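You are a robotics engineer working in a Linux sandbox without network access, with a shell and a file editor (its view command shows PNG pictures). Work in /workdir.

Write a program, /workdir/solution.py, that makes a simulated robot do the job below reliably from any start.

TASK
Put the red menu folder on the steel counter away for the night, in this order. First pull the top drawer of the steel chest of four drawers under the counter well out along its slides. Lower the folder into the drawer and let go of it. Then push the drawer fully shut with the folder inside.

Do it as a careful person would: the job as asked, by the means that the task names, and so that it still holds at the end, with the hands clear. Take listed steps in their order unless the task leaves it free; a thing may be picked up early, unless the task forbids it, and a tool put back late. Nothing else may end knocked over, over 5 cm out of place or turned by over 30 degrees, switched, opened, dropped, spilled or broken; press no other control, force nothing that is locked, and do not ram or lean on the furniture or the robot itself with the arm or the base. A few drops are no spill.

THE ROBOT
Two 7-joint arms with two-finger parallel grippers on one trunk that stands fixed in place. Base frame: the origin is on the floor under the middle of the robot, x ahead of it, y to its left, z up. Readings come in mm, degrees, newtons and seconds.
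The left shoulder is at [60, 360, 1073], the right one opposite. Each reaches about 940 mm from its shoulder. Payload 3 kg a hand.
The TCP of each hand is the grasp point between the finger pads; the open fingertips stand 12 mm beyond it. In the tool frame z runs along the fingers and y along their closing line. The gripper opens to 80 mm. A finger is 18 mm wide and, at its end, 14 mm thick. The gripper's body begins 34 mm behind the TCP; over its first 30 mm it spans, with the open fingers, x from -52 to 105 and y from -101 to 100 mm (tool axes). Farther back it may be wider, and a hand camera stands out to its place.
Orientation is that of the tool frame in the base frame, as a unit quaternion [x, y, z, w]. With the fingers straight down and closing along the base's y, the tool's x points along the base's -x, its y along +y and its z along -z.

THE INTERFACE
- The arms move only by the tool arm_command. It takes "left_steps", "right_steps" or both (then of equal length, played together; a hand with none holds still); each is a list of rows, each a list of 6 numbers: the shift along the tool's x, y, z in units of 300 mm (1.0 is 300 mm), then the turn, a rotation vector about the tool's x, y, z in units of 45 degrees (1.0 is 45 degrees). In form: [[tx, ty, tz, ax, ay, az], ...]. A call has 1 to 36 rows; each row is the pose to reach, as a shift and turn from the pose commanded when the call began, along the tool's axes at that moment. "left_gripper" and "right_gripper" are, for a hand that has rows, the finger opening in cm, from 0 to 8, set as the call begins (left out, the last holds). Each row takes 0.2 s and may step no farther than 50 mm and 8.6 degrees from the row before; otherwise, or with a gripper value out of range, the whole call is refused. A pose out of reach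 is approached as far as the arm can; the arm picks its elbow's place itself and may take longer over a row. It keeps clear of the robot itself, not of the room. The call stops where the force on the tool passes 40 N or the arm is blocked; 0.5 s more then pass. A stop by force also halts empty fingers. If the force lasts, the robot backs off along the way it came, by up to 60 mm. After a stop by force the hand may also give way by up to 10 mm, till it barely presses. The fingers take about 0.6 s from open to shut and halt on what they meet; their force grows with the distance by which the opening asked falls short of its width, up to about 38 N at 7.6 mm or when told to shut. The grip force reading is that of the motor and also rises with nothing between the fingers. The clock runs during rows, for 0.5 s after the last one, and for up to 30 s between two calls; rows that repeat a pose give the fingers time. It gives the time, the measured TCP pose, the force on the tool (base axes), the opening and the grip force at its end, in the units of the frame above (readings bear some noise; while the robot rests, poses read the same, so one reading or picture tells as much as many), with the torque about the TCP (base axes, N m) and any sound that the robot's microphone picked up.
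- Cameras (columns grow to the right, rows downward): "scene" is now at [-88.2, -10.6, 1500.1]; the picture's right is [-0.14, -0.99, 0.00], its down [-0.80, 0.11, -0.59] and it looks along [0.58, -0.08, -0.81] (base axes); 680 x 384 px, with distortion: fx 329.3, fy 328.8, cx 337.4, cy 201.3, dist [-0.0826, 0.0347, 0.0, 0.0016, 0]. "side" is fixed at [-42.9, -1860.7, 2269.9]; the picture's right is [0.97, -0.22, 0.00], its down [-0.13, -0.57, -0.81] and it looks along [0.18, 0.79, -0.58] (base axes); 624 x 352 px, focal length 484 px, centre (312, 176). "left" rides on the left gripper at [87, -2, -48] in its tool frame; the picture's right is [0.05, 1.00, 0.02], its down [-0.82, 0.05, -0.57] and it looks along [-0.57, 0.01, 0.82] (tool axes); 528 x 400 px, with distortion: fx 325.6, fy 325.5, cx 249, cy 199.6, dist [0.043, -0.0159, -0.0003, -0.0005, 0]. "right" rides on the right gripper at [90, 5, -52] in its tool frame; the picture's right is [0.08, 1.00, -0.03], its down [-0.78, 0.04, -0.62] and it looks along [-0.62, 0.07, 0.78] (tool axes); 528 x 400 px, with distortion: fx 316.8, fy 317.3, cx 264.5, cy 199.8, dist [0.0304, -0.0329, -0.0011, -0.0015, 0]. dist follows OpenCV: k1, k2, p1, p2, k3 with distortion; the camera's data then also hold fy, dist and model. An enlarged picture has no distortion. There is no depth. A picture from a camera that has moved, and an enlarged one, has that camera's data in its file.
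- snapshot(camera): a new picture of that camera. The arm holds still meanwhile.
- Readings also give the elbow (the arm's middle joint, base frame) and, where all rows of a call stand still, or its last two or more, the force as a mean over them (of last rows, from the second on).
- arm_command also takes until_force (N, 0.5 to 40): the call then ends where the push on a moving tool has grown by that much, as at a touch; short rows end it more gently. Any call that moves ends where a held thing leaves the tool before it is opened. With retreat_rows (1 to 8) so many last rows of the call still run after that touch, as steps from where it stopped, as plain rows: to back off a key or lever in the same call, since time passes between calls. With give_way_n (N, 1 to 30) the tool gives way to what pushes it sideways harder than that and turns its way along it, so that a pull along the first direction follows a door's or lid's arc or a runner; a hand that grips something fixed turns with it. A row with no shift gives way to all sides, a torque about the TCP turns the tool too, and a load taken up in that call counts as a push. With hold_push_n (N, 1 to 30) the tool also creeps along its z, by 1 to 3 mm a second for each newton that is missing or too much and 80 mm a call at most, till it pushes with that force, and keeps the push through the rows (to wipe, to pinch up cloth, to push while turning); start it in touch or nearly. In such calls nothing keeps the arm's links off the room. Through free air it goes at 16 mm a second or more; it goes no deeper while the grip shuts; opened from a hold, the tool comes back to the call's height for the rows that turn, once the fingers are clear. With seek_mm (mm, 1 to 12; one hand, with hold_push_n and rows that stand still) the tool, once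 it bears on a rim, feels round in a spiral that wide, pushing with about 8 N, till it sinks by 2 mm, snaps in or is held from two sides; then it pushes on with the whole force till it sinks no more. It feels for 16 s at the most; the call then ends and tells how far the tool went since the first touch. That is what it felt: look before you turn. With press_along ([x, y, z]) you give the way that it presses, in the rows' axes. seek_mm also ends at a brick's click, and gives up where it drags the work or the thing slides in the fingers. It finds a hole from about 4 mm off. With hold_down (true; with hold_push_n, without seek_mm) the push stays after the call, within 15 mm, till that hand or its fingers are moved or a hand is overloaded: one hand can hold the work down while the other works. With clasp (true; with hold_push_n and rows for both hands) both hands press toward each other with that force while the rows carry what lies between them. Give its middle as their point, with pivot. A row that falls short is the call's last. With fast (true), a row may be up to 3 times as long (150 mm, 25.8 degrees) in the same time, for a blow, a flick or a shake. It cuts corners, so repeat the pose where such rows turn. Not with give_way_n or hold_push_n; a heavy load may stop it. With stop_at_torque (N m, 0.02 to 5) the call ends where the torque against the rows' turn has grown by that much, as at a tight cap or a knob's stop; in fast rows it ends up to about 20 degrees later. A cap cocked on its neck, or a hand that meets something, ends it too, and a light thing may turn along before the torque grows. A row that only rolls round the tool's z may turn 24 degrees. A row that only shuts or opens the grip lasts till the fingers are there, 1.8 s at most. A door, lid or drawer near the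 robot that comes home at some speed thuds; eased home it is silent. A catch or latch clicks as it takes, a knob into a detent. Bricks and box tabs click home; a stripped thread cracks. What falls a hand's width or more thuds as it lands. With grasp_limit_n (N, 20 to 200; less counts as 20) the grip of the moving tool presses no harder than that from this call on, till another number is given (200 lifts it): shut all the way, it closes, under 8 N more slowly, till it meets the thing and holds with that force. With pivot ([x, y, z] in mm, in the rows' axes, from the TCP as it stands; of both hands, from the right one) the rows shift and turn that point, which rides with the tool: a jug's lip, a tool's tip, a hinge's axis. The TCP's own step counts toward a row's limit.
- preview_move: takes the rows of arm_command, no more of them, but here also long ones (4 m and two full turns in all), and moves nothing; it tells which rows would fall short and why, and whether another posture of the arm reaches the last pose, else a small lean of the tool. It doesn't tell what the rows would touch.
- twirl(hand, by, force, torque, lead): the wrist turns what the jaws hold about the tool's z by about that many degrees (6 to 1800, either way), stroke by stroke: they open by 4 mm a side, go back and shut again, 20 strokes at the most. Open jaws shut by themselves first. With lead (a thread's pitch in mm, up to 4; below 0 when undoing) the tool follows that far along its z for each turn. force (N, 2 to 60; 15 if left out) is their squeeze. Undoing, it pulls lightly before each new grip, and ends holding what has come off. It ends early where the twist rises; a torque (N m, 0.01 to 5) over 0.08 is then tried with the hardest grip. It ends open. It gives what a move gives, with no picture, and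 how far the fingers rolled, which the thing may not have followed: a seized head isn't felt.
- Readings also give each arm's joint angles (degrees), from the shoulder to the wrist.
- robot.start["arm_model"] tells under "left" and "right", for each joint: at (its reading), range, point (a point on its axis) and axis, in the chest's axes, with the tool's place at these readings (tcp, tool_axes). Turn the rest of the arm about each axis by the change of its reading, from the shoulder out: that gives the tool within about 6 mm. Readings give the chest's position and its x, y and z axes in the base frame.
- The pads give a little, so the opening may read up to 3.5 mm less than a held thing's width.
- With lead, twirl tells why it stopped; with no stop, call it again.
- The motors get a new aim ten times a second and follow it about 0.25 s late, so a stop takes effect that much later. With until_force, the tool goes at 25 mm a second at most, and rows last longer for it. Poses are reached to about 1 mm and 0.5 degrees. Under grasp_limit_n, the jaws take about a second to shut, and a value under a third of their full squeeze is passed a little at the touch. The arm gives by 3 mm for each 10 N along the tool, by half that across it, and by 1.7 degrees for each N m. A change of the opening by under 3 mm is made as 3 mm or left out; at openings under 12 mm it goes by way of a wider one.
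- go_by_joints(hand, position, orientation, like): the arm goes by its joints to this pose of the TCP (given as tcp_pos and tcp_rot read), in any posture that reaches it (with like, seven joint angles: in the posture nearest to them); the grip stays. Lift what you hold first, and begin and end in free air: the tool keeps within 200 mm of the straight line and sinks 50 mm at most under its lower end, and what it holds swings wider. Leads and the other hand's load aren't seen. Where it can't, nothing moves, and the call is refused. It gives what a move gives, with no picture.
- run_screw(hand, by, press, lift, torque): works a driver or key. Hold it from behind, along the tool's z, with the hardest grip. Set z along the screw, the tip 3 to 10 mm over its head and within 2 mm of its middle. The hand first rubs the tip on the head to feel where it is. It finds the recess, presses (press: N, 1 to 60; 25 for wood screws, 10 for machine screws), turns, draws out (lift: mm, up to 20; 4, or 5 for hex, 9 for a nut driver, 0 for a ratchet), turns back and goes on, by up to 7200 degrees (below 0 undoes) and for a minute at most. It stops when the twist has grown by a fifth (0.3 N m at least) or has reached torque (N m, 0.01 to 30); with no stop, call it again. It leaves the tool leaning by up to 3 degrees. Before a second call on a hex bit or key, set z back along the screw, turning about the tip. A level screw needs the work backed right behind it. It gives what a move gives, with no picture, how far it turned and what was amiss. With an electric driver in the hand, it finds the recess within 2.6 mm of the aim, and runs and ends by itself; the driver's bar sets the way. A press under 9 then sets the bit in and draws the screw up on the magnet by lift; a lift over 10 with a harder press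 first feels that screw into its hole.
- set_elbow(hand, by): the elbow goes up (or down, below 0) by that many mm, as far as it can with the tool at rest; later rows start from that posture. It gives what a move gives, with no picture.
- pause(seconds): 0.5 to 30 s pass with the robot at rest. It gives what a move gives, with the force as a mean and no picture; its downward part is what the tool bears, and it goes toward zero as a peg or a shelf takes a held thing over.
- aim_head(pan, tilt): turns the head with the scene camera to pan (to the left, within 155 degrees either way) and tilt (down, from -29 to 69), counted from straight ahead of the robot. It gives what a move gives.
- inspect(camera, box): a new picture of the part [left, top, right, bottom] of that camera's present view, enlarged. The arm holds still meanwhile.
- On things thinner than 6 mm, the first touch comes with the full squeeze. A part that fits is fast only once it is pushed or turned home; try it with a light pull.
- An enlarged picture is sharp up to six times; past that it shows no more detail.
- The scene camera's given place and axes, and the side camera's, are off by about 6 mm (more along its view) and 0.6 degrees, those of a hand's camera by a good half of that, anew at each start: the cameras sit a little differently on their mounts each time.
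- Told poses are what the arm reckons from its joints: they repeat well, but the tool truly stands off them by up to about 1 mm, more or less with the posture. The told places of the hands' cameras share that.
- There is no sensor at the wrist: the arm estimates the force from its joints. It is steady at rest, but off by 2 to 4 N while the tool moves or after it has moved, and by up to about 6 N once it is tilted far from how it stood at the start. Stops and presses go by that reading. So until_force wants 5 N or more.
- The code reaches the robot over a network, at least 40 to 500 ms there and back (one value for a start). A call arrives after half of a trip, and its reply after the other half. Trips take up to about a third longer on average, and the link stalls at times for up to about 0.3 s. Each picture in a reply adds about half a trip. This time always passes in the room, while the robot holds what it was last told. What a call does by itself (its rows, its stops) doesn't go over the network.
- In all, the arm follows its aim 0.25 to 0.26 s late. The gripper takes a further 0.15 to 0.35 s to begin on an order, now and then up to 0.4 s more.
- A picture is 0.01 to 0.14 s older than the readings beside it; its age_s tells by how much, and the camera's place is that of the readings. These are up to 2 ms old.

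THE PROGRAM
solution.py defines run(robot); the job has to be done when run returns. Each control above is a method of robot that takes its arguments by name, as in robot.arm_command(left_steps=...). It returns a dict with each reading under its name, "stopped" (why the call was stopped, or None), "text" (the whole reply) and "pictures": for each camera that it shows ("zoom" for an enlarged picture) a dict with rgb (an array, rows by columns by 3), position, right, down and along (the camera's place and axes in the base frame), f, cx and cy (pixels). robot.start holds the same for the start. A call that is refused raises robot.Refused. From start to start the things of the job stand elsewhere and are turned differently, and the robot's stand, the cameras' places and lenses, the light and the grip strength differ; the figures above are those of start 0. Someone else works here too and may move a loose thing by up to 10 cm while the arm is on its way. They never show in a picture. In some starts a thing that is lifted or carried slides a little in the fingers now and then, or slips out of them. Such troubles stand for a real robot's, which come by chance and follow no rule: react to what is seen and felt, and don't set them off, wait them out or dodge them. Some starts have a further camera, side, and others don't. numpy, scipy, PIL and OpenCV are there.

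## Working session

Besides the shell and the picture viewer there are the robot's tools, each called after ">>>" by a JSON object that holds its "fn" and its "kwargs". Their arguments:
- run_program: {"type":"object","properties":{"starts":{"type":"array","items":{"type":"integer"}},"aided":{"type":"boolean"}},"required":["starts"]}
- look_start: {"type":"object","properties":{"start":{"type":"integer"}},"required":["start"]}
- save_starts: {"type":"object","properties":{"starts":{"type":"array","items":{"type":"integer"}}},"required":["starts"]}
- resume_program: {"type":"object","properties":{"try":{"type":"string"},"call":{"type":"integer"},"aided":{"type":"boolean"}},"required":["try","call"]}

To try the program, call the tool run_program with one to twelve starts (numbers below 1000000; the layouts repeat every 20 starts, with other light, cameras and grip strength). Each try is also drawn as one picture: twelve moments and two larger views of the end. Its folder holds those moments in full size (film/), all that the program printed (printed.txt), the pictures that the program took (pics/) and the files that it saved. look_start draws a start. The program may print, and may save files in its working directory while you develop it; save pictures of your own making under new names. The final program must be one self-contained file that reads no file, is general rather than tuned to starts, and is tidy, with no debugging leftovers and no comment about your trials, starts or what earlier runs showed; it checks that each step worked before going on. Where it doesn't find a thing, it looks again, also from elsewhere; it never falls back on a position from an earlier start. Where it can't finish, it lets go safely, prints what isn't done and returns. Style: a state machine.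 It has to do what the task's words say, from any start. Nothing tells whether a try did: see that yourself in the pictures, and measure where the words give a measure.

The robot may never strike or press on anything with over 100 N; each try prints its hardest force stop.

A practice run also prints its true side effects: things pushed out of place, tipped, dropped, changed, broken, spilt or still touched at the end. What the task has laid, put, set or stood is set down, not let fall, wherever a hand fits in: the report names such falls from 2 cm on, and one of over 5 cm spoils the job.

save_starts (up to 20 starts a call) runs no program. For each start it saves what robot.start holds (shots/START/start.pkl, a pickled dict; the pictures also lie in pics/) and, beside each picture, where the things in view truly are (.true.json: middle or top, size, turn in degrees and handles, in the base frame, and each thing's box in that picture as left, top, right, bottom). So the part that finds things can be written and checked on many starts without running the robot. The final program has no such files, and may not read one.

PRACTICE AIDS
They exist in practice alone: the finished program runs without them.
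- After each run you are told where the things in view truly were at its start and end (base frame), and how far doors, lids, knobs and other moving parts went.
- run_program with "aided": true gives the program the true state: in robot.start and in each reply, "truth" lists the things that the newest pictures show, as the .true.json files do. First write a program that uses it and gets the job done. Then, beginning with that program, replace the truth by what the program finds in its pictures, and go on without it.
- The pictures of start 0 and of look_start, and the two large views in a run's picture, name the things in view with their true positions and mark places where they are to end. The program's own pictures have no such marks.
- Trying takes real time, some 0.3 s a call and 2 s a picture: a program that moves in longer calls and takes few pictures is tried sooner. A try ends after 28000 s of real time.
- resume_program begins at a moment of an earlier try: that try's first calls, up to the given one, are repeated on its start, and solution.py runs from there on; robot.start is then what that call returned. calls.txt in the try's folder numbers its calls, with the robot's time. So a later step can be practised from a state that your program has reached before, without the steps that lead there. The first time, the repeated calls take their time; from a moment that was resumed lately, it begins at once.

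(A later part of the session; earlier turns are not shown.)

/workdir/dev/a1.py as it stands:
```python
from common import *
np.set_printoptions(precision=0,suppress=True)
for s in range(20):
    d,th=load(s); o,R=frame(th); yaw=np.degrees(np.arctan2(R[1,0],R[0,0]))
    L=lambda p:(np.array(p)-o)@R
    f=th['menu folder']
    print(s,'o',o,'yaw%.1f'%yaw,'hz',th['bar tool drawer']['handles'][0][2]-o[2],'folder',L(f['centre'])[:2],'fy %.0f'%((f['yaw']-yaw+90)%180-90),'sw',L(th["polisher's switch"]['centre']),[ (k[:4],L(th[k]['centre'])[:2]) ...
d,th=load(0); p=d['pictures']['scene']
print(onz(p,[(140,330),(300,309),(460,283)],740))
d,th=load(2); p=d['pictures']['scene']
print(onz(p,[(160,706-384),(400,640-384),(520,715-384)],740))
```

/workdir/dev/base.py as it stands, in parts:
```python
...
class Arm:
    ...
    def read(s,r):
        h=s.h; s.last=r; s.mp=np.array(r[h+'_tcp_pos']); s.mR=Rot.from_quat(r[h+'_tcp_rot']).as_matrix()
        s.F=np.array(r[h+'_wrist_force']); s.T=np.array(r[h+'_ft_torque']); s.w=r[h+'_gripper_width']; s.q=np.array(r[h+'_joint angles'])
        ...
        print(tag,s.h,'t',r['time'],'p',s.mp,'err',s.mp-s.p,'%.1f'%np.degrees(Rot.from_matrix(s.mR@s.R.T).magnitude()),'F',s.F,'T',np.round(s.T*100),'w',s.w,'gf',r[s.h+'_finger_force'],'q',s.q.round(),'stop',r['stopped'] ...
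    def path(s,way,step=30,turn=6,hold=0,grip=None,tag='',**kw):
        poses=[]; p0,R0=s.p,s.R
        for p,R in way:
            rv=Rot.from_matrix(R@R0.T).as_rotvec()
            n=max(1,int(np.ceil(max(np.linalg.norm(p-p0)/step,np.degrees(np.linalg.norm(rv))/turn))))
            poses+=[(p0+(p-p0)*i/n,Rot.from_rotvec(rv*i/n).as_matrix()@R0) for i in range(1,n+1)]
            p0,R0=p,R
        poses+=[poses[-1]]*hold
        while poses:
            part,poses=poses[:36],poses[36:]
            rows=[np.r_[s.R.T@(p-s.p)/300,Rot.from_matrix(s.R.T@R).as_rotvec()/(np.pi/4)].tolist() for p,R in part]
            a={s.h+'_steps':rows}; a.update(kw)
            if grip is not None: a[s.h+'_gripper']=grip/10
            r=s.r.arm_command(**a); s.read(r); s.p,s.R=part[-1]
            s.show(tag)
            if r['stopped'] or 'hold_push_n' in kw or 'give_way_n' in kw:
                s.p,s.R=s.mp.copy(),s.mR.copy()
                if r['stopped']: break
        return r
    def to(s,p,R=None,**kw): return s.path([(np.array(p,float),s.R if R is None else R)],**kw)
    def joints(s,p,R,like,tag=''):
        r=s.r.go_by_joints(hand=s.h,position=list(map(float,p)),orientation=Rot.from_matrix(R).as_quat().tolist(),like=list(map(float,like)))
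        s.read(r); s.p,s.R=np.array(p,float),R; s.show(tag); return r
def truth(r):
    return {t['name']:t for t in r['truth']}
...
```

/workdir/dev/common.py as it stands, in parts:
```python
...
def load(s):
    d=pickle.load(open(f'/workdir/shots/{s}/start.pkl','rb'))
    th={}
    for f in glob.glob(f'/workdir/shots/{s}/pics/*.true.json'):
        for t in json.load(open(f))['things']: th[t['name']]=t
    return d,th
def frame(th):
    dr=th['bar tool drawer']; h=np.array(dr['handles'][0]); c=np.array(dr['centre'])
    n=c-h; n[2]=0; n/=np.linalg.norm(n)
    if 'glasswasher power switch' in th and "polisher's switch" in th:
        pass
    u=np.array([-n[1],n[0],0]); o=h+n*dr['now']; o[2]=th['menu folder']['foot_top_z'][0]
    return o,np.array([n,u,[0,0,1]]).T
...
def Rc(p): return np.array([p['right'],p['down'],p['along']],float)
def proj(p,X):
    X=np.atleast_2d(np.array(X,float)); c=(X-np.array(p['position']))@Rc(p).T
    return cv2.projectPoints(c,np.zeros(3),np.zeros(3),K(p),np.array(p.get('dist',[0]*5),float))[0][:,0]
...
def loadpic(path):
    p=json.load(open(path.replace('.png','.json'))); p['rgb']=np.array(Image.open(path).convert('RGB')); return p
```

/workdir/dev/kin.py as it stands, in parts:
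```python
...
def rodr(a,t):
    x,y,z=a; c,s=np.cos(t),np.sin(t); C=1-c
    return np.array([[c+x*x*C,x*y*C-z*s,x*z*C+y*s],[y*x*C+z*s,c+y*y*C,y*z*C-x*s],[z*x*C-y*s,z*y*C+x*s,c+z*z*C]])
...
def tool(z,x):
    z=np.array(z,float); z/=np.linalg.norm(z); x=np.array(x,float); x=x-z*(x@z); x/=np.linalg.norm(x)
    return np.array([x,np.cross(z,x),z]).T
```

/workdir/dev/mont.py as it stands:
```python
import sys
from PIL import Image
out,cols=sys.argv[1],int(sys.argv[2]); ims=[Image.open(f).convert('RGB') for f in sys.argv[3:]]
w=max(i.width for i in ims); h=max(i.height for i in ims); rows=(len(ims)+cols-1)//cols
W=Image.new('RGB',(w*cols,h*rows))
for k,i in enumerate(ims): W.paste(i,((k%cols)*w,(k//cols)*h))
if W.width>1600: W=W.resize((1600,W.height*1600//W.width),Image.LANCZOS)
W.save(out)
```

View /workdir/pics/a.png

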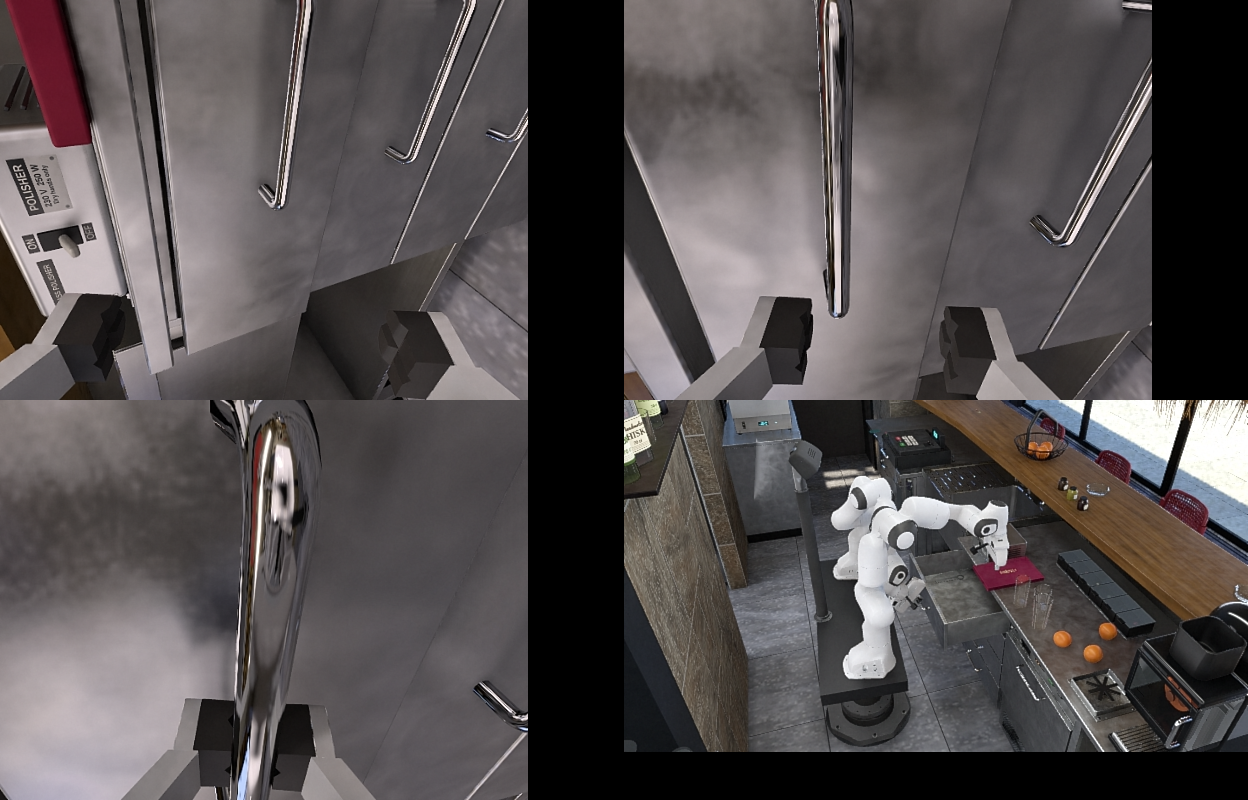

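View /workdir/runs/002_start0/pics/001_zoom.png

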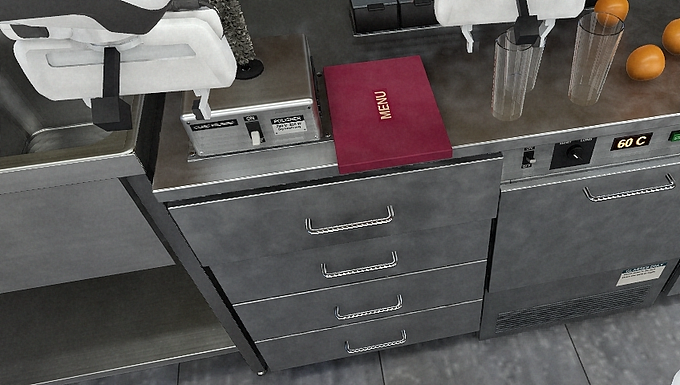

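```bash
cd /workdir; cat >> dev/common.py <<'E'
def ortho(p,org,ex,ey,xr,yr,res=1.0,grid=50):
    xs=np.arange(xr[0],xr[1],res*np.sign(xr[1]-xr[0])); ys=np.arange(yr[0],yr[1],res*np.sign(yr[1]-yr[0]))
    X=org+xs[None,:,None]*ex+ys[:,None,None]*ey
    c=(X-np.array(p['position']))@Rc(p).T
    a=c[...,0]/c[...,2]; b=c[...,1]/c[...,2]; d=p.get('dist',[0]*5); r2=a*a+b*b
    k=1+d[0]*r2+d[1]*r2*r2
    u=p['f']*(a*k+2*d[2]*a*b+d[3]*(r2+2*a*a))+p['cx']; v=p.get('fy',p['f'])*(b*k+d[2]*(r2+2*b*b)+2*d[3]*a*b)+p['cy']
    u[(c[...,2]<10)|(r2>2)]=-99
    im=cv2.remap(p['rgb'],u.astype('f4'),v.astype('f4'),cv2.INTER_CUBIC)
    if grid:
        for i,x in enumerate(xs):
            if abs(x/grid-round(x/grid))*grid<res/2:
                im[::6,i]=(0,255,0)
                if round(x)%(2*grid)==0: cv2.putText(im,'%d'%round(x),(i+2,10),0,0.35,(255,255,0))
        for j,y in enumerate(ys):
            if abs(y/grid-round(y/grid))*grid<res/2:
                im[j,::6]=(0,255,0); cv2.putText(im,'%d'%round(y),(2,j-2),0,0.35,(255,255,0))
    return im
def tile(ims,cols,out):
    w=max(i.shape[1] for i in ims); h=max(i.shape[0] for i in ims); rows=(len(ims)+cols-1)//cols
    W=np.zeros((h*rows,w*cols,3),'u1')
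    for k,i in enumerate(ims): W[(k//cols)*h:(k//cols)*h+i.shape[0],(k%cols)*w:(k%cols)*w+i.shape[1]]=i if i.ndim==3 else i[...,None]
    Image.fromarray(W).save(out)
E
cat > dev/a3.py <<'E'
from common import *
d,th=load(0); o,F=frame(th); n,u,z=F.T
P='/workdir/runs/002_start0/pics/'
ims=[ortho(loadpic(P+'000_left.png'),o,u,n,(400,-350),(350,-100)),
ortho(loadpic(P+'023_right.png'),o-z*55,u,n,(400,-350),(100,-350)),
ortho(loadpic(P+'001_zoom.png'),o+n*35,u,z,(400,-350),(20,-760),1.5),
ortho(loadpic(P+'023_right.png'),o-z*202,u,n,(400,-350),(150,-350))]
tile(ims,2,'/workdir/pics/a.png')
E
cd dev; python3 a3.py
```

```text
(no output)
```

View /workdir/pics/a.png

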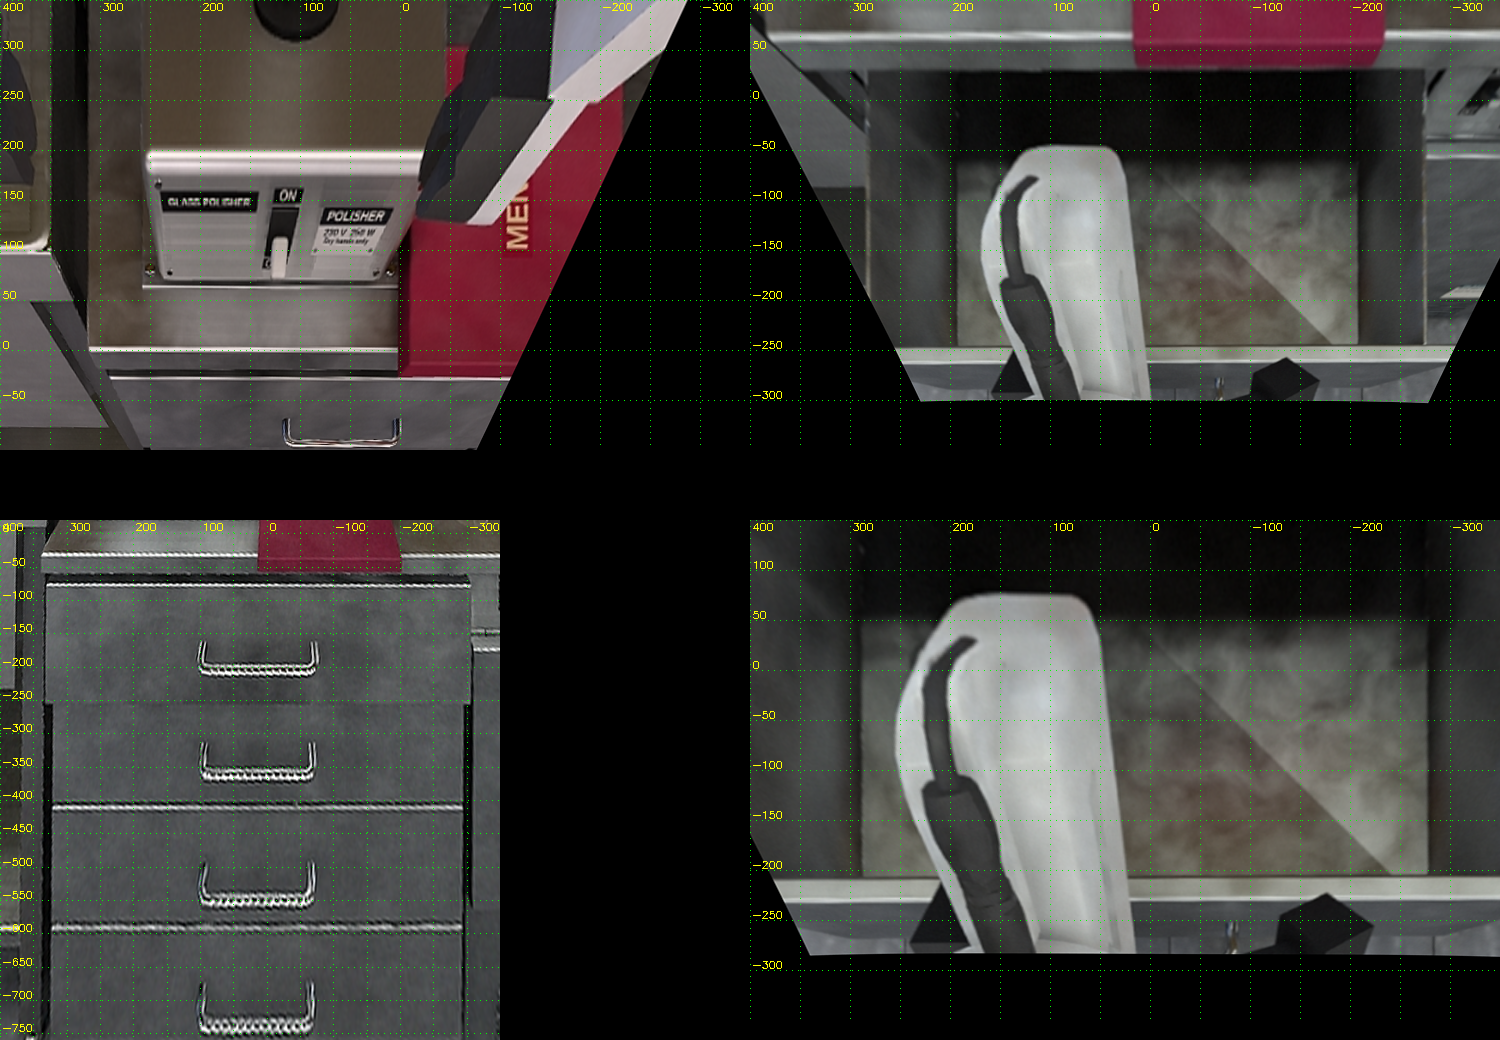

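>>> {"fn": "save_starts", "kwargs": {"starts": [20,21,22,23,24,25,26,27,28,29,30,31,32,33,34,35,36,37,38,39]}}

```text
shots/20: start.pkl, pics/000_scene.true.json, pics/000_right.true.json, pics/000_left.true.json, pics/000_side.true.json
shots/21: start.pkl, pics/000_scene.true.json, pics/000_right.true.json, pics/000_left.true.json, pics/000_side.true.json
shots/22: start.pkl, pics/000_scene.true.json, pics/000_right.true.json, pics/000_left.true.json, pics/000_side.true.json
shots/23: start.pkl, pics/000_scene.true.json, pics/000_right.true.json, pics/000_left.true.json, pics/000_side.true.json
shots/24: start.pkl, pics/000_scene.true.json, pics/000_right.true.json, pics/000_left.true.json, pics/000_side.true.json
shots/25: start.pkl, pics/000_scene.true.json, pics/000_right.true.json, pics/000_left.true.json, pics/000_side.true.json
shots/26: start.pkl, pics/000_scene.true.json, pics/000_right.true.json, pics/000_left.true.json, pics/000_side.true.json
shots/27: start.pkl, pics/000_scene.true.json, pics/000_right.true.json, pics/000_left.true.json, pics/000_side.true.json
shots/28: start.pkl, pics/000_scene.true.json, pics/000_right.true.json, pics/000_left.true.json, pics/000_side.true.json
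shots/29: start.pkl, pics/000_scene.true.json, pics/000_right.true.json, pics/000_left.true.json, pics/000_side.true.json
shots/30: start.pkl, pics/000_scene.true.json, pics/000_right.true.json, pics/000_left.true.json, pics/000_side.true.json
shots/31: start.pkl, pics/000_scene.true.json, pics/000_right.true.json, pics/000_left.true.json, pics/000_side.true.json
shots/32: start.pkl, pics/000_scene.true.json, pics/000_right.true.json, pics/000_left.true.json, pics/000_side.true.json
shots/33: start.pkl, pics/000_scene.true.json, pics/000_right.true.json, pics/000_left.true.json, pics/000_side.true.json
shots/34: start.pkl, pics/000_scene.true.json, pics/000_right.true.json, pics/000_left.true.json, pics/000_side.true.json
shots/35: start.pkl, pics/000_scene.true.json, pics/000_right.true.json, pics/000_left.true.json, pics/000_side.true.json
shots/36: start.pkl, pics/000_scene.true.json, pics/000_right.true.json, pics/000_left.true.json, pics/000_side.true.json
shots/37: start.pkl, pics/000_scene.true.json, pics/000_right.true.json, pics/000_left.true.json, pics/000_side.true.json
shots/38: start.pkl, pics/000_scene.true.json, pics/000_right.true.json, pics/000_left.true.json, pics/000_side.true.json
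shots/39: start.pkl, pics/000_scene.true.json, pics/000_right.true.json, pics/000_left.true.json, pics/000_side.true.json
```

```bash
cd /workdir/dev; sed -i 's/range(20)/range(20,40)/; /^d,th=load(0)/,$d' a1.py; sed -i "s/'sw',L(th\[\"polisher's switch\"\]\['centre'\]),/th['bar tool drawer']['now'],f['size'],len(d['pictures']),/" a1.py; python3 a1.py | sed 's/array//g'
```

```text
20 o [629.  69. 860.] yaw4.6 hz -133.0 folder [125. -98.] fy 0 26.9 [299.0, 200.0, 20.0] 4 [('high', ([  82., -330.])), ('tumb', ([ 161., -379.])), ('beer', ([  94., -491.]))]
21 o [736. 151. 869.] yaw4.3 hz -133.0 folder [ 127. -101.] fy -0 0.0 [277.0, 206.0, 21.0] 4 [('high', ([ 102., -334.])), ('tumb', ([ 162., -439.])), ('beer', ([  82., -531.]))]
22 o [661. -51. 863.] yaw1.3 hz -132.0 folder [ 195. -145.] fy -19 0.0 [289.0, 206.0, 21.0] 4 []
23 o [662.   6. 860.] yaw6.6 hz -133.0 folder [ 242. -165.] fy -78 31.9 [284.0, 203.0, 21.0] 4 [('high', ([  67., -353.]))]
24 o [655.  -7. 850.] yaw3.3 hz -132.0 folder [ 130. -110.] fy -0 77.2 [289.0, 210.0, 21.0] 4 [('high', ([ 104., -321.])), ('tumb', ([ 185., -471.])), ('beer', ([  60., -491.]))]
25 o [ 686. -117.  856.] yaw-4.3 hz -133.0 folder [142. -95.] fy 0 54.3 [281.0, 194.0, 21.0] 4 [('high', ([  96., -393.]))]
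26 o [ 661. -115.  870.] yaw-4.8 hz -133.0 folder [ 199. -130.] fy 2 29.8 [283.0, 197.0, 21.0] 4 [('high', ([ 141., -386.]))]
27 o [710.  21. 867.] yaw1.3 hz -133.0 folder [ 144. -107.] fy 3 96.5 [290.0, 204.0, 21.0] 4 [('high', ([  79., -363.]))]
28 o [665.  18. 854.] yaw1.0 hz -132.0 folder [126. -97.] fy -0 0.0 [279.0, 199.0, 21.0] 4 [('high', ([  82., -353.])), ('tumb', ([ 206., -361.])), ('beer', ([  54., -543.]))]
29 o [638. -11. 858.] yaw-43.0 hz -133.0 folder [ 212. -135.] fy 15 61.3 [279.0, 206.0, 22.0] 4 [('high', ([  69., -321.])), ('tumb', ([ 220., -368.])), ('beer', ([  91., -484.]))]
30 o [671.  -7. 865.] yaw-41.9 hz -133.0 folder [ 214. -163.] fy -5 0.0 [282.0, 208.0, 22.0] 4 [('high', ([  89., -333.])), ('tumb', ([ 319., -457.])), ('beer', ([ 191., -512.]))]
31 o [690. -28. 857.] yaw-0.5 hz -133.0 folder [ 139. -153.] fy -5 35.1 [279.0, 208.0, 21.0] 4 [('high', ([ 105., -351.]))]
32 o [664. 130. 855.] yaw3.5 hz -133.0 folder [ 213. -122.] fy 2 56.1 [297.0, 204.0, 21.0] 4 [('high', ([  74., -373.])), ('tumb', ([ 169., -400.])), ('beer', ([ 110., -543.]))]
33 o [665.  19. 863.] yaw2.8 hz -133.0 folder [205. -99.] fy 0 31.1 [281.0, 201.0, 21.0] 4 [('high', ([  91., -354.])), ('beer', ([ 136., -482.]))]
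34 o [682. -43. 858.] yaw-44.1 hz -133.0 folder [ 218. -175.] fy 15 0.0 [289.0, 198.0, 21.0] 4 [('high', ([ 126., -382.])), ('tumb', ([ 242., -415.])), ('beer', ([  55., -567.]))]
35 o [767.   9. 857.] yaw-5.1 hz -133.0 folder [ 142. -153.] fy -14 0.0 [284.0, 209.0, 21.0] 4 [('high', ([ 152., -324.]))]
36 o [701. 105. 851.] yaw-2.3 hz -133.0 folder [ 165. -143.] fy 19 60.4 [291.0, 198.0, 22.0] 4 [('high', ([  88., -351.])), ('tumb', ([ 256., -392.])), ('beer', ([  98., -545.]))]
37 o [623. -99. 856.] yaw-2.8 hz -132.0 folder [ 183. -142.] fy -19 76.9 [284.0, 204.0, 20.0] 4 [('high', ([ 134., -343.])), ('tumb', ([ 203., -430.])), ('beer', ([ 168., -561.]))]
38 o [688.   0. 858.] yaw1.0 hz -133.0 folder [152. -99.] fy -0 0.0 [292.0, 201.0, 21.0] 4 [('high', ([ 101., -412.]))]
39 o [677. -54. 867.] yaw-0.5 hz -133.0 folder [ 162. -119.] fy 6 47.4 [283.0, 200.0, 21.0] 4 [('high', ([  58., -365.])), ('beer', ([ 128., -493.]))]
```

```bash
cd /workdir; cat > dev/e2.py <<'E'
def run(robot):
    th=truth(robot.start); o,F=frame(th); n,u,z=F.T
    W=lambda a,b,c:o+F@np.array([a,b,c],float)
    h=np.array(th['bar tool drawer']['handles'][0]); now=th['bar tool drawer']['now']
    L=Arm(robot,'left'); Rr=Arm(robot,'right')
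    def ori(t,side=-1):
        t=np.radians(t); return tool(n*np.cos(t)-z*np.sin(t),u*side)
    Rr.to(Rr.p+np.array([-100,-150,100]),tag='park')
    L.joints(h-n*120+z*60,ori(25),[60,55,-20,115,-125,50,-90],'pre')
    L.path([(h-n*50,ori(15)),(h+n*2,ori(15))],grip=45,tag='at')
    L.to(L.p,grip=0,hold=3,tag='grip')
    L.path([(W(-100,0,-132.6),ori(15)),(W(-230,0,-132.6),ori(30))],step=20,turn=3,tag='pull')
    L.to(L.p,grip=45,hold=3,tag='open')
    L.path([(W(-262,0,-114),ori(30)),(W(-270,0,20),ori(50)),(W(-189,0,20),ori(90)),(W(-189,0,-68),ori(90))],tag='over')
    L.to(L.p,grip=0,hold=3,tag='grip2')
    L.to(W(-357,0,-68),step=20,tag='pull2')
    L.to(L.p,grip=60,hold=3,tag='open')
    L.to(W(-357,0,100),tag='up')
    L.to(np.array([350,480,1100.]),tag='park')
    r=robot.snapshot(camera='scene'); print(r['truth'])
    robot.inspect(camera='scene',box=[100,60,440,330])
    robot.snapshot(camera='side')
    Rr.to(W(-250,-50,200),ori(90),tag='look')
    robot.snapshot(camera='right')
    Rr.to(W(-300,-50,100),ori(50),tag='look')
    robot.snapshot(camera='right')
    Rr.to(W(0,-110,200),ori(80),tag='look')
    robot.snapshot(camera='right')
    Rr.to(W(80,-98,55),ori(80),grip=0,tag='above')
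    Rr.to(W(80,-98,15),step=8,until_force=6,tag='touch')
    print(Rr.last['text'].split('\n')[0:3])
    Rr.to(Rr.p-n*25,step=5,hold_push_n=8,tag='drag')
    Rr.to(Rr.p+z*50,tag='up')
    r=robot.snapshot(camera='right'); print([t for t in r['truth'] if 'folder' in t['name']])
E
cat dev/kin.py dev/base.py dev/e2.py > solution.py
```

```text
(no output)
```

>>> {"fn": "run_program", "kwargs": {"starts": [0], "aided": true}}

```text
start 0: the program ran to its end; ended at 47 s after 26 calls; force stops 0; side effects: none; picture: runs/004_start0/film.png
truly, at the start (base frame, mm): bar tool drawer middle [827.0, 85.0, 704.0], slid to 26.9 (shut 0.0, open 484.0); menu folder middle [761.0, -19.0, 871.0], turned 5.0 degrees; highball glass middle [736.0, -253.0, 933.0], turned -79.0 degrees; polisher's switch middle [667.0, 203.0, 903.0], turned to -0.0 degrees (shut 0.0, open 50.0); tumbler middle [820.0, -296.0, 913.0], turned 130.0 degrees; beer glass middle [762.0, -413.0, 935.0], turned 77.0 degrees; polishing brush middle [792.0, 213.0, 1034.0], turned to 0.0 degrees (shut 0.0, open 360.0); glasswasher power switch middle [698.0, -304.0, 767.0], turned to 50.0 degrees (shut 0.0, open 50.0); glasswasher programme dial middle [711.0, -404.0, 760.0], turned to -0.0 degrees (shut 0.0, open 90.0); orange middle [805.0, -548.0, 895.0], turned 104.0 degrees
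truly, at the end (base frame, mm): bar tool drawer middle [452.0, 55.0, 704.0], slid to 402.8 (shut 0.0, open 484.0); menu folder middle [738.0, -23.0, 871.0], turned 2.0 degrees; bar tool drawer top [565.0, 64.0, 658.0], turned -85.0 degrees; polisher's switch middle [667.0, 203.0, 903.0], turned to -0.0 degrees (shut 0.0, open 50.0); highball glass middle [736.0, -253.0, 933.0], turned -79.0 degrees; polishing brush middle [792.0, 213.0, 1034.0], turned to 0.0 degrees (shut 0.0, open 360.0); tumbler middle [820.0, -296.0, 913.0], turned 130.0 degrees; glasswasher power switch middle [698.0, -304.0, 767.0], turned to 50.0 degrees (shut 0.0, open 50.0); beer glass middle [762.0, -413.0, 935.0], turned 77.0 degrees; lid of the olive well middle [1105.0, -23.0, 923.0], turned to -0.0 degrees (shut 0.0, open 95.0); glasswasher programme dial middle [711.0, -404.0, 760.0], turned to -0.0 degrees (shut 0.0, open 90.0); lid of the cherry well middle [1113.0, -122.0, 923.0], turned to -0.0 degrees (shut 0.0, open 95.0); bottle opener middle [455.0, 268.0, 659.0], turned -85.0 degrees
truly, parts that move: bar tool drawer slides from 0 (shut) to 484 (open) mm: 26.9 at the start, 26.9 to 402.8 on the way, 402.8 at the end; polisher's switch turns from 0 (shut) to 50 (open) degrees: -0 at the start, -0 to -0 on the way, -0 at the end; polishing brush turns from 0 (shut) to 360 (open) degrees: 0 at the start, 0 to 0 on the way, 0 at the end; glasswasher power switch turns from 0 (shut) to 50 (open) degrees: 50 at the start, 50 to 50 on the way, 50 at the end; glasswasher programme dial turns from 0 (shut) to 90 (open) degrees: -0 at the start, -0 to -0 on the way, -0 at the end; coaster drawer slides from 0 (shut) to 484 (open) mm: 0 at the start, 0 to 0 on the way, 0 at the end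; lid of the olive well turns from 0 (shut) to 95 (open) degrees: -0 at the start, -0 to -0 on the way, -0 at the end; lid of the cherry well turns from 0 (shut) to 95 (open) degrees: -0 at the start, -0 to -0 on the way, -0 at the end
, 881.0]}, {'name': 'bar tool drawer', 'top': [565.0, 64.0, 658.0], 'size': [556.0, 540.0], 'yaw': -85.0}, {'name': 'highball glass', 'centre': [736.0, -253.0, 933.0], 'size': [64.0, 64.0, 145.0], 'yaw': -79.0, 'tilt': 0, 'foot_top_z': [860.0, 1005.0]}, {'name': 'beer glass', 'centre': [762.0, -413.0, 935.0], 'size': [80.0, 80.0, 150.0], 'yaw': 77.0, 'tilt': 0, 'foot_top_z': [860.0, 1011.0]}, {'name': "polisher's switch", 'centre': [667.0, 203.0, 903.0], 'handles': [[659.0, 202.0, 899.0]], 'moves': 'turns', 'axis': [-0.08, 1.0, 0.0], 'pivot': [682.0, 204.0, 910.0], 'now': -0.0, 'shut_open': [0.0, 50.0]}, {'name': 'tumbler', 'centre': [820.0, -296.0, 913.0], 'size': [78.0, 78.0, 105.0], 'yaw': 130.0, 'tilt': 0, 'foot_top_z': [860.0, 966.0]}, {'name': 'bottle opener', 'centre': [455.0, 268.0, 659.0], 'size': [44.0, 168.0, 3.0], 'yaw': -85.0, 'tilt': 0, 'foot_top_z': [658.0, 661.0]}]
look right t 34.9 p [ 383.5   -0.3 1059.6] err [-0.1  0.3  0. ] 0.3 F [-1.3  0.1  0.5] T [-13. -13.  -7.] w 79.9 gf 0.0 q [ 34. -10.  13. 132.   2.  58. -48.] stop None [] []
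look right t 37.2 p [334.4  -5.2 959.5] err [ 0.6 -0.6 -0.1] 0.3 F [-1.   1.5  1.4] T [-46.  55. -19.] w 79.9 gf 0.0 q [ 11. -16.  45. 155. -64.  22.  20.] stop None [] []
look right t 40.2 p [ 637.2  -40.9 1059.3] err [-0.4 -0.4 -0.3] 0.1 F [-0.5  2.   0.7] T [-49.  11. -15.] w 79.9 gf 0.0 q [ 10.  16.  22. 102. -13.  54. -57.] stop None [] []
above right t 42.3 p [717.2 -21.9 915.4] err [0.8 0.3 0.8] 0.1 F [-0.6 -0.2  0.1] T [-10.  22. -24.] w 0.0 gf 28.4 q [ 14.  40.  17.  87. -20.  46. -55.] stop None [] []
touch right t 44.2 p [716.6 -22.  895.1] err [ 0.2  0.2 20.5] 0.1 F [-1.6  0.1  0.7] T [-14.   1.  -9.] w 0.0 gf 28.5 q [ 14.  42.  16.  88. -21.  44. -54.] stop stopped in row 4 (right hand): the force on the tool changed by as much as was asked; the commanded pose now lies on the row's line, as far along as the tool got [] []
['time: 44.2', 'left_tcp_pos: [331.7, 372.5, 1066.3]', 'left_tcp_rot: [0.735, -0.678, -0.002, 0.001]']
drag right t 45.8 p [695.  -24.2 895.1] err [ 3.3 -0.2  0. ] 0.4 F [4.9 2.6 9. ] T [-19.  46. -20.] w 0.0 gf 28.6 q [ 14.  38.  17.  94. -22.  41. -53.] stop None [] []
up right t 47.0 p [692.9 -24.5 939.2] err [-2.1 -0.3 -5.9] 0.4 F [-0.8  1.2  0. ] T [-25.  24. -27.] w 0.0 gf 28.8 q [ 13.  34.  18.  94. -20.  46. -54.] stop None [] []
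[{'name': 'menu folder', 'centre': [738.0, -23.0, 871.0], 'size': [299.0, 200.0, 20.0], 'yaw': 2.0, 'tilt': 0, 'foot_top_z': [860.0, 881.0]}]
```

```bash
cd /workdir; P=runs/004_start0/pics; ls $P/*.png; head -14 runs/004_start0/printed.txt | cut -c1-200; python3 dev/mont.py pics/a.png 2 $(ls $P/*_zoom.png) $(ls $P/*_side.png | tail -1) $(ls $P/*_right.png | tail -4)
```

```text
runs/004_start0/pics/000_left.png
runs/004_start0/pics/000_right.png
runs/004_start0/pics/000_scene.png
runs/004_start0/pics/000_side.png
runs/004_start0/pics/018_scene.png
runs/004_start0/pics/019_zoom.png
runs/004_start0/pics/020_side.png
runs/004_start0/pics/022_right.png
runs/004_start0/pics/025_right.png
runs/004_start0/pics/027_right.png
runs/004_start0/pics/033_right.png
park right t 2.0 p [ 505.7 -351.1 1185.6] err [-0.  -0.5 -0.8] 0.2 F [0.7 2.  0.6] T [-38.  16. -11.] w 79.9 gf 0.2 q [  5. -21.  -3. 124.  -1.  77.   2.] stop None [] []
pre left t 5.7 p [482.4  57.5 787.2] err [0.  0.1 0.2] 0.2 F [-0.2  1.8 -1. ] T [-29.  10. -51.] w 79.9 gf 0.1 q [  68.   32.  -20.  135. -119.   49.  -98.] stop None [] []
at left t 7.6 p [603.5  66.9 726.9] err [-0.5 -0.3 -0.1] 0.2 F [ 0.7  3.3 -1.7] T [-31.   4. -78.] w 44.9 gf 0.0 q [  60.   53.  -21.  115. -125.   53.  -92.] stop None [] []
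grip left t 9.4 p [603.9  67.6 727.1] err [-0.1  0.4  0.1] 0.1 F [ 0.9  3.7 -1.5] T [-45.  -1. -99.] w 11.6 gf 37.6 q [  60.   53.  -21.  115. -125.   53.  -92.] stop None [] []
pull left t 12.3 p [398.6  51.3 727.1] err [-0.9  0.5  0.1] 0.5 F [-0.1  3.5 -0.8] T [-47.   1. -58.] w 11.9 gf 37.8 q [  70.   37.  -11.  138. -113.   52.  -93.] stop None [] []
open left t 14.1 p [399.8  50.4 727.2] err [ 0.3 -0.4  0.2] 0.1 F [ 0.7  3.1 -0.2] T [-47.  24. -62.] w 44.9 gf 0.0 q [  69.   37.  -12.  138. -113.   51.  -93.] stop None [] []
over left t 18.6 p [439.9  53.4 791.7] err [-0.5 -0.7  0.1] 0.4 F [ 0.6 -1.   0.8] T [ 15.  12. -12.] w 44.9 gf 0.0 q [  -8.   31.   42.  135.  -47.   28. -194.] stop None [] []
grip2 left t 20.7 p [440.4  53.9 791.7] err [-0.  -0.2  0.1] 0.2 F [ 0.7 -0.6  0.5] T [ 12.  44. -20.] w 23.1 gf 38.3 q [  -8.   31.   42.  135.  -47.   28. -194.] stop None [] []
pull2 left t 23.1 p [272.4  40.5 792.1] err [-0.6 -0.2  0.5] 0.1 F [ 0.7 -4.  -0.2] T [14. 70.  1.] w 23.1 gf 37.7 q [   0.   21.   44.  154.  -53.   18. -171.] stop None [] []
open left t 25.0 p [272.5  40.5 792.1] err [-0.5 -0.2  0.5] 0.1 F [ 0.8 -1.4 -0.2] T [ 9. 31.  2.] w 60.1 gf 0.0 q [   0.   21.   45.  154.  -53.   18. -171.] stop None [] []
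up left t 27.2 p [272.9  40.5 960.3] err [-0.1 -0.2  0.7] 0.2 F [-0.3  0.2  0.3] T [ -9.  12. -13.] w 60.1 gf 0.0 q [ -70.   31.  123.  155.  -35.   49. -183.] stop None [] []
park left t 30.5 p [ 331.5  372.9 1066.3] err [ -18.5 -107.1  -33.7] 0.2 F [-0.3 -1.3  0.9] T [ 20.  11. -26.] w 60.1 gf 0.0 q [-104.   99.  130.  156.  -55.  114. -209.] stop None [] []
[{'name': 'bar tool drawer', 'centre': [452.0, 55.0, 704.0], 'handles': [[227.0, 37.0, 727.0]], 'moves': 'slides', 'axis': [-1.0, -0.08, 0.0], 'now': 402.8, 'shut_open': [0.0, 484.0]}, {'name': 'menu 
look right t 34.9 p [ 383.5   -0.3 1059.6] err [-0.1  0.3  0. ] 0.3 F [-1.3  0.1  0.5] T [-13. -13.  -7.] w 79.9 gf 0.0 q [ 34. -10.  13. 132.   2.  58. -48.] stop None [] []
```

View /workdir/pics/a.png

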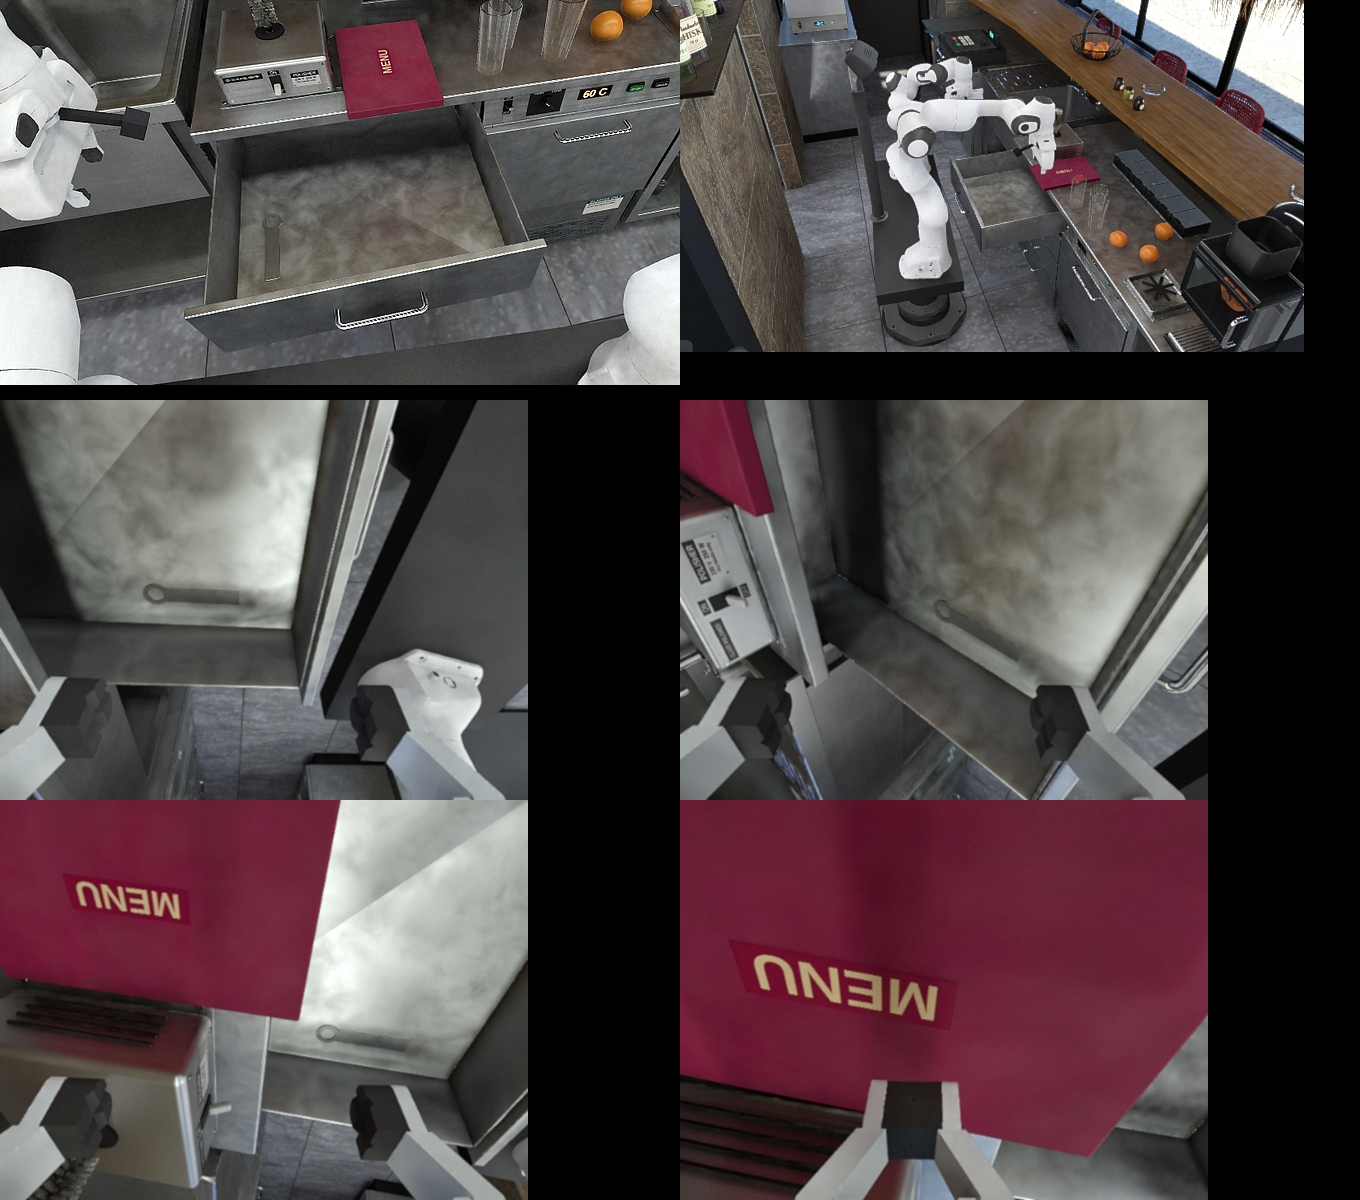

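```bash
cd /workdir; python3 - <<'E'
s=open('dev/base.py').read()
s=s.replace("""            if r['stopped'] or 'hold_push_n' in kw""","""            if sync or r['stopped'] or 'hold_push_n' in kw""").replace("tag='',**kw):\n        poses","tag='',sync=False,**kw):\n        poses")
open('dev/base.py','w').write(s)
E
cat > dev/e3.py <<'E'
def run(robot):
    a=np.radians(4.6); n=np.array([np.cos(a),np.sin(a),0]); u=np.cross(Z,n); z=Z; o=np.array([629,69,860.]); F=np.array([n,u,z]).T
    W=lambda a,b,c:o+F@np.array([a,b,c],float)
    Rr=Arm(robot,'right')
    def ori(t,yaw=0,side=-1):
        t=np.radians(t); Y=rodr(Z,np.radians(yaw)); return Y@tool(n*np.cos(t)-z*np.sin(t),u*side)
    def tr(tag):
        r=robot.snapshot(camera='side'); print('   ',tag,[(((np.array(t['centre'])-o)@F).round(),t['yaw'],t['tilt'],t['foot_top_z']) for t in r['truth'] if 'folder' in t['name']])
    c=np.array([738,-23,870.5]); b=np.radians(2); d=np.array([np.cos(b),np.sin(b),0]); g=c-d*(149.5-27)
    Rr.path([(W(-50,-98,150),ori(70)),(W(-110,-98,100),ori(10,-2.6)),(g-d*70,ori(0,-2.6))],grip=60,tag='pre')
    robot.snapshot(camera='right')
    Rr.to(g,step=12,tag='in')
    robot.snapshot(camera='right')
    Rr.to(g,grip=0,hold=4,tag='grip'); tr('gripped')
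    Rr.to(g+z*30,step=8,hold=3,tag='lift'); tr('lifted')
    robot.snapshot(camera='right')
    Rr.to(g+z*60,step=8,hold=3,tag='lift'); tr('lifted')
    robot.pause(seconds=3);tr('waited')
    robot.snapshot(camera='right')
E
cat dev/kin.py dev/base.py dev/e3.py > solution.py
```

```text
(no output)
```

>>> {"fn": "resume_program", "kwargs": {"try": "004_start0", "call": 26, "aided": true}}

```text
start 0: the program ran to its end; ended at 65 s after 14 calls; force stops 0; side effects: menu folder is still touched; picture: runs/005_start0/film.png
truly, at the start (base frame, mm): bar tool drawer middle [827.0, 85.0, 704.0], slid to 26.9 (shut 0.0, open 484.0); menu folder middle [761.0, -19.0, 871.0], turned 5.0 degrees; highball glass middle [736.0, -253.0, 933.0], turned -79.0 degrees; polisher's switch middle [667.0, 203.0, 903.0], turned to -0.0 degrees (shut 0.0, open 50.0); tumbler middle [820.0, -296.0, 913.0], turned 130.0 degrees; beer glass middle [762.0, -413.0, 935.0], turned 77.0 degrees; polishing brush middle [792.0, 213.0, 1034.0], turned to 0.0 degrees (shut 0.0, open 360.0); glasswasher power switch middle [698.0, -304.0, 767.0], turned to 50.0 degrees (shut 0.0, open 50.0); glasswasher programme dial middle [711.0, -404.0, 760.0], turned to -0.0 degrees (shut 0.0, open 90.0); orange middle [805.0, -548.0, 895.0], turned 104.0 degrees
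truly, at the end (base frame, mm): bar tool drawer middle [452.0, 55.0, 704.0], slid to 402.8 (shut 0.0, open 484.0); menu folder middle [737.0, -23.0, 929.0], turned 2.0 degrees; bar tool drawer top [565.0, 64.0, 658.0], turned -85.0 degrees; polisher's switch middle [667.0, 203.0, 903.0], turned to -0.0 degrees (shut 0.0, open 50.0); highball glass middle [736.0, -253.0, 933.0], turned -79.0 degrees; polishing brush middle [792.0, 213.0, 1034.0], turned to 0.0 degrees (shut 0.0, open 360.0); tumbler middle [820.0, -296.0, 913.0], turned 130.0 degrees; beer glass middle [762.0, -413.0, 935.0], turned 77.0 degrees; glasswasher programme dial middle [711.0, -404.0, 760.0], turned to -0.0 degrees (shut 0.0, open 90.0); bottle opener middle [455.0, 268.0, 659.0], turned -85.0 degrees
truly, parts that move: bar tool drawer slides from 0 (shut) to 484 (open) mm: 26.9 at the start, 26.9 to 402.8 on the way, 402.8 at the end; polisher's switch turns from 0 (shut) to 50 (open) degrees: -0 at the start, -0 to -0 on the way, -0 at the end; polishing brush turns from 0 (shut) to 360 (open) degrees: 0 at the start, 0 to 0 on the way, 0 at the end; glasswasher power switch turns from 0 (shut) to 50 (open) degrees: 50 at the start, 50 to 50 on the way, 50 at the end; glasswasher programme dial turns from 0 (shut) to 90 (open) degrees: -0 at the start, -0 to -0 on the way, -0 at the end; coaster drawer slides from 0 (shut) to 484 (open) mm: 0 at the start, 0 to 0 on the way, 0 at the end; lid of the olive well turns from 0 (shut) to 95 (open) degrees: -0 at the start, -0 to -0 on the way, -0 at the end; lid of the cherry well turns from 0 (shut) to 95 (open) degrees: -0 at the start, -0 to -0 on the way, -0 at the end
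pre right t 51.8 p [546.1 -29.  870.3] err [ 0.5  0.7 -0.2] 0.4 F [-2.   0.9 -2.1] T [-3. 68. -1.] w 59.7 gf 0.0 q [  35.   31.   12.  134. -136.   83.   76.] stop None [] []
in right t 54.1 p [615.9 -27.1 870.5] err [0.3 0.2 0. ] 0.4 F [-2.5  0.4 -3.5] T [-21.  48. -13.] w 59.7 gf 0.1 q [  32.   35.    8.  124. -141.   77.   74.] stop None [] []
grip right t 56.4 p [615.7 -27.1 870.6] err [0.1 0.2 0.1] 0.3 F [-2.5  0.4 -3.6] T [-20.  47. -24.] w 20.5 gf 37.4 q [  32.   35.    8.  124. -141.   77.   74.] stop None [] []
    gripped [(array([ 101., -100.,   11.]), 2.0, 0, [860.0, 881.0])]
lift right t 58.6 p [615.7 -26.7 900.5] err [0.1 0.6 0. ] 0.2 F [-0.9  1.1 -5.6] T [ -7. 100. -35.] w 20.5 gf 37.9 q [  32.   31.    9.  126. -141.   74.   72.] stop None [] []
    lifted [(array([ 101., -100.,   40.]), 2.0, 0, [889.0, 911.0])]
lift right t 61.2 p [615.1 -26.9 930.4] err [-0.5  0.4 -0.1] 0.2 F [-1.7  2.3 -5.9] T [-15.  78. -57.] w 20.5 gf 38.3 q [  32.   26.    9.  127. -140.   72.   70.] stop None [] []
    lifted [(array([ 100., -100.,   70.]), 2.0, 0, [918.0, 941.0])]
    waited [(array([ 100., -100.,   69.]), 2.0, 0, [918.0, 941.0])]
```

```bash
cd /workdir; cat > dev/e4.py <<'E'
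def run(robot):
    a=np.radians(4.6); n=np.array([np.cos(a),np.sin(a),0]); u=np.cross(Z,n); z=Z; o=np.array([629,69,860.]); F=np.array([n,u,z]).T
    W=lambda a,b,c:o+F@np.array([a,b,c],float)
    Rr=Arm(robot,'right')
    def ori(t,yaw=0,side=-1):
        t=np.radians(t); Y=rodr(Z,np.radians(yaw)); return Y@tool(n*np.cos(t)-z*np.sin(t),u*side)
    def tr(tag):
        r=robot.snapshot(camera='side'); print('   ',tag,[(((np.array(t['centre'])-o)@F).round(),t['yaw'],t['tilt'],t['foot_top_z']) for t in r['truth'] if 'folder' in t['name']])
    Lf=299; ins=27; T=21
    def held(nf,uu,zf,t):
        R=ori(t); up=np.cross(R[:,2],u); 
        return W(nf,uu,zf)-R[:,2]*(Lf-ins)+up*T/2,R
    far=139; fl=-202
    Rr.path([held(150,-100,25,8),held(30,-100,25,22),held(-25,-60,20,28),held(-25,-40,-65,28),held(far-30,-40,fl+25,28)],step=25,turn=4,tag='in'); tr('in')
    Rr.to(*held(far,-40,fl+10,27),step=10,tag='low'); tr('low')
    Rr.to(*held(far,-40,fl-3,27),step=4,hold=2,tag='down'); tr('down')
    Rr.to(Rr.p,grip=80,hold=4,tag='open'); tr('open')
    robot.snapshot(camera='right')
    def lower(h,t):
        R=ori(t); up=np.cross(R[:,2],u); r=Lf-ins+4
        C=W(far-np.sqrt(r*r-h*h),-40,fl+h)
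        return C+up*40,R
    Rr.path([lower(70,38),lower(45,50)],step=8,turn=3,tag='lower'); tr('l1')
    Rr.path([lower(23,60)],step=6,turn=3,tag='lower'); tr('l2')
    robot.snapshot(camera='right')
    for i in range(4):
        Rr.to(Rr.p-n*10,step=3,tag='back'); tr('b')
    robot.snapshot(camera='right')
    Rr.path([(Rr.p+z*250,ori(70))],tag='up'); tr('up')
E
cat dev/kin.py dev/base.py dev/e4.py > solution.py; tail -3 runs/005_start0/calls.txt
```

```text
38 65.0 s pause
39 65.1 s snapshot
40 65.4 s snapshot
```

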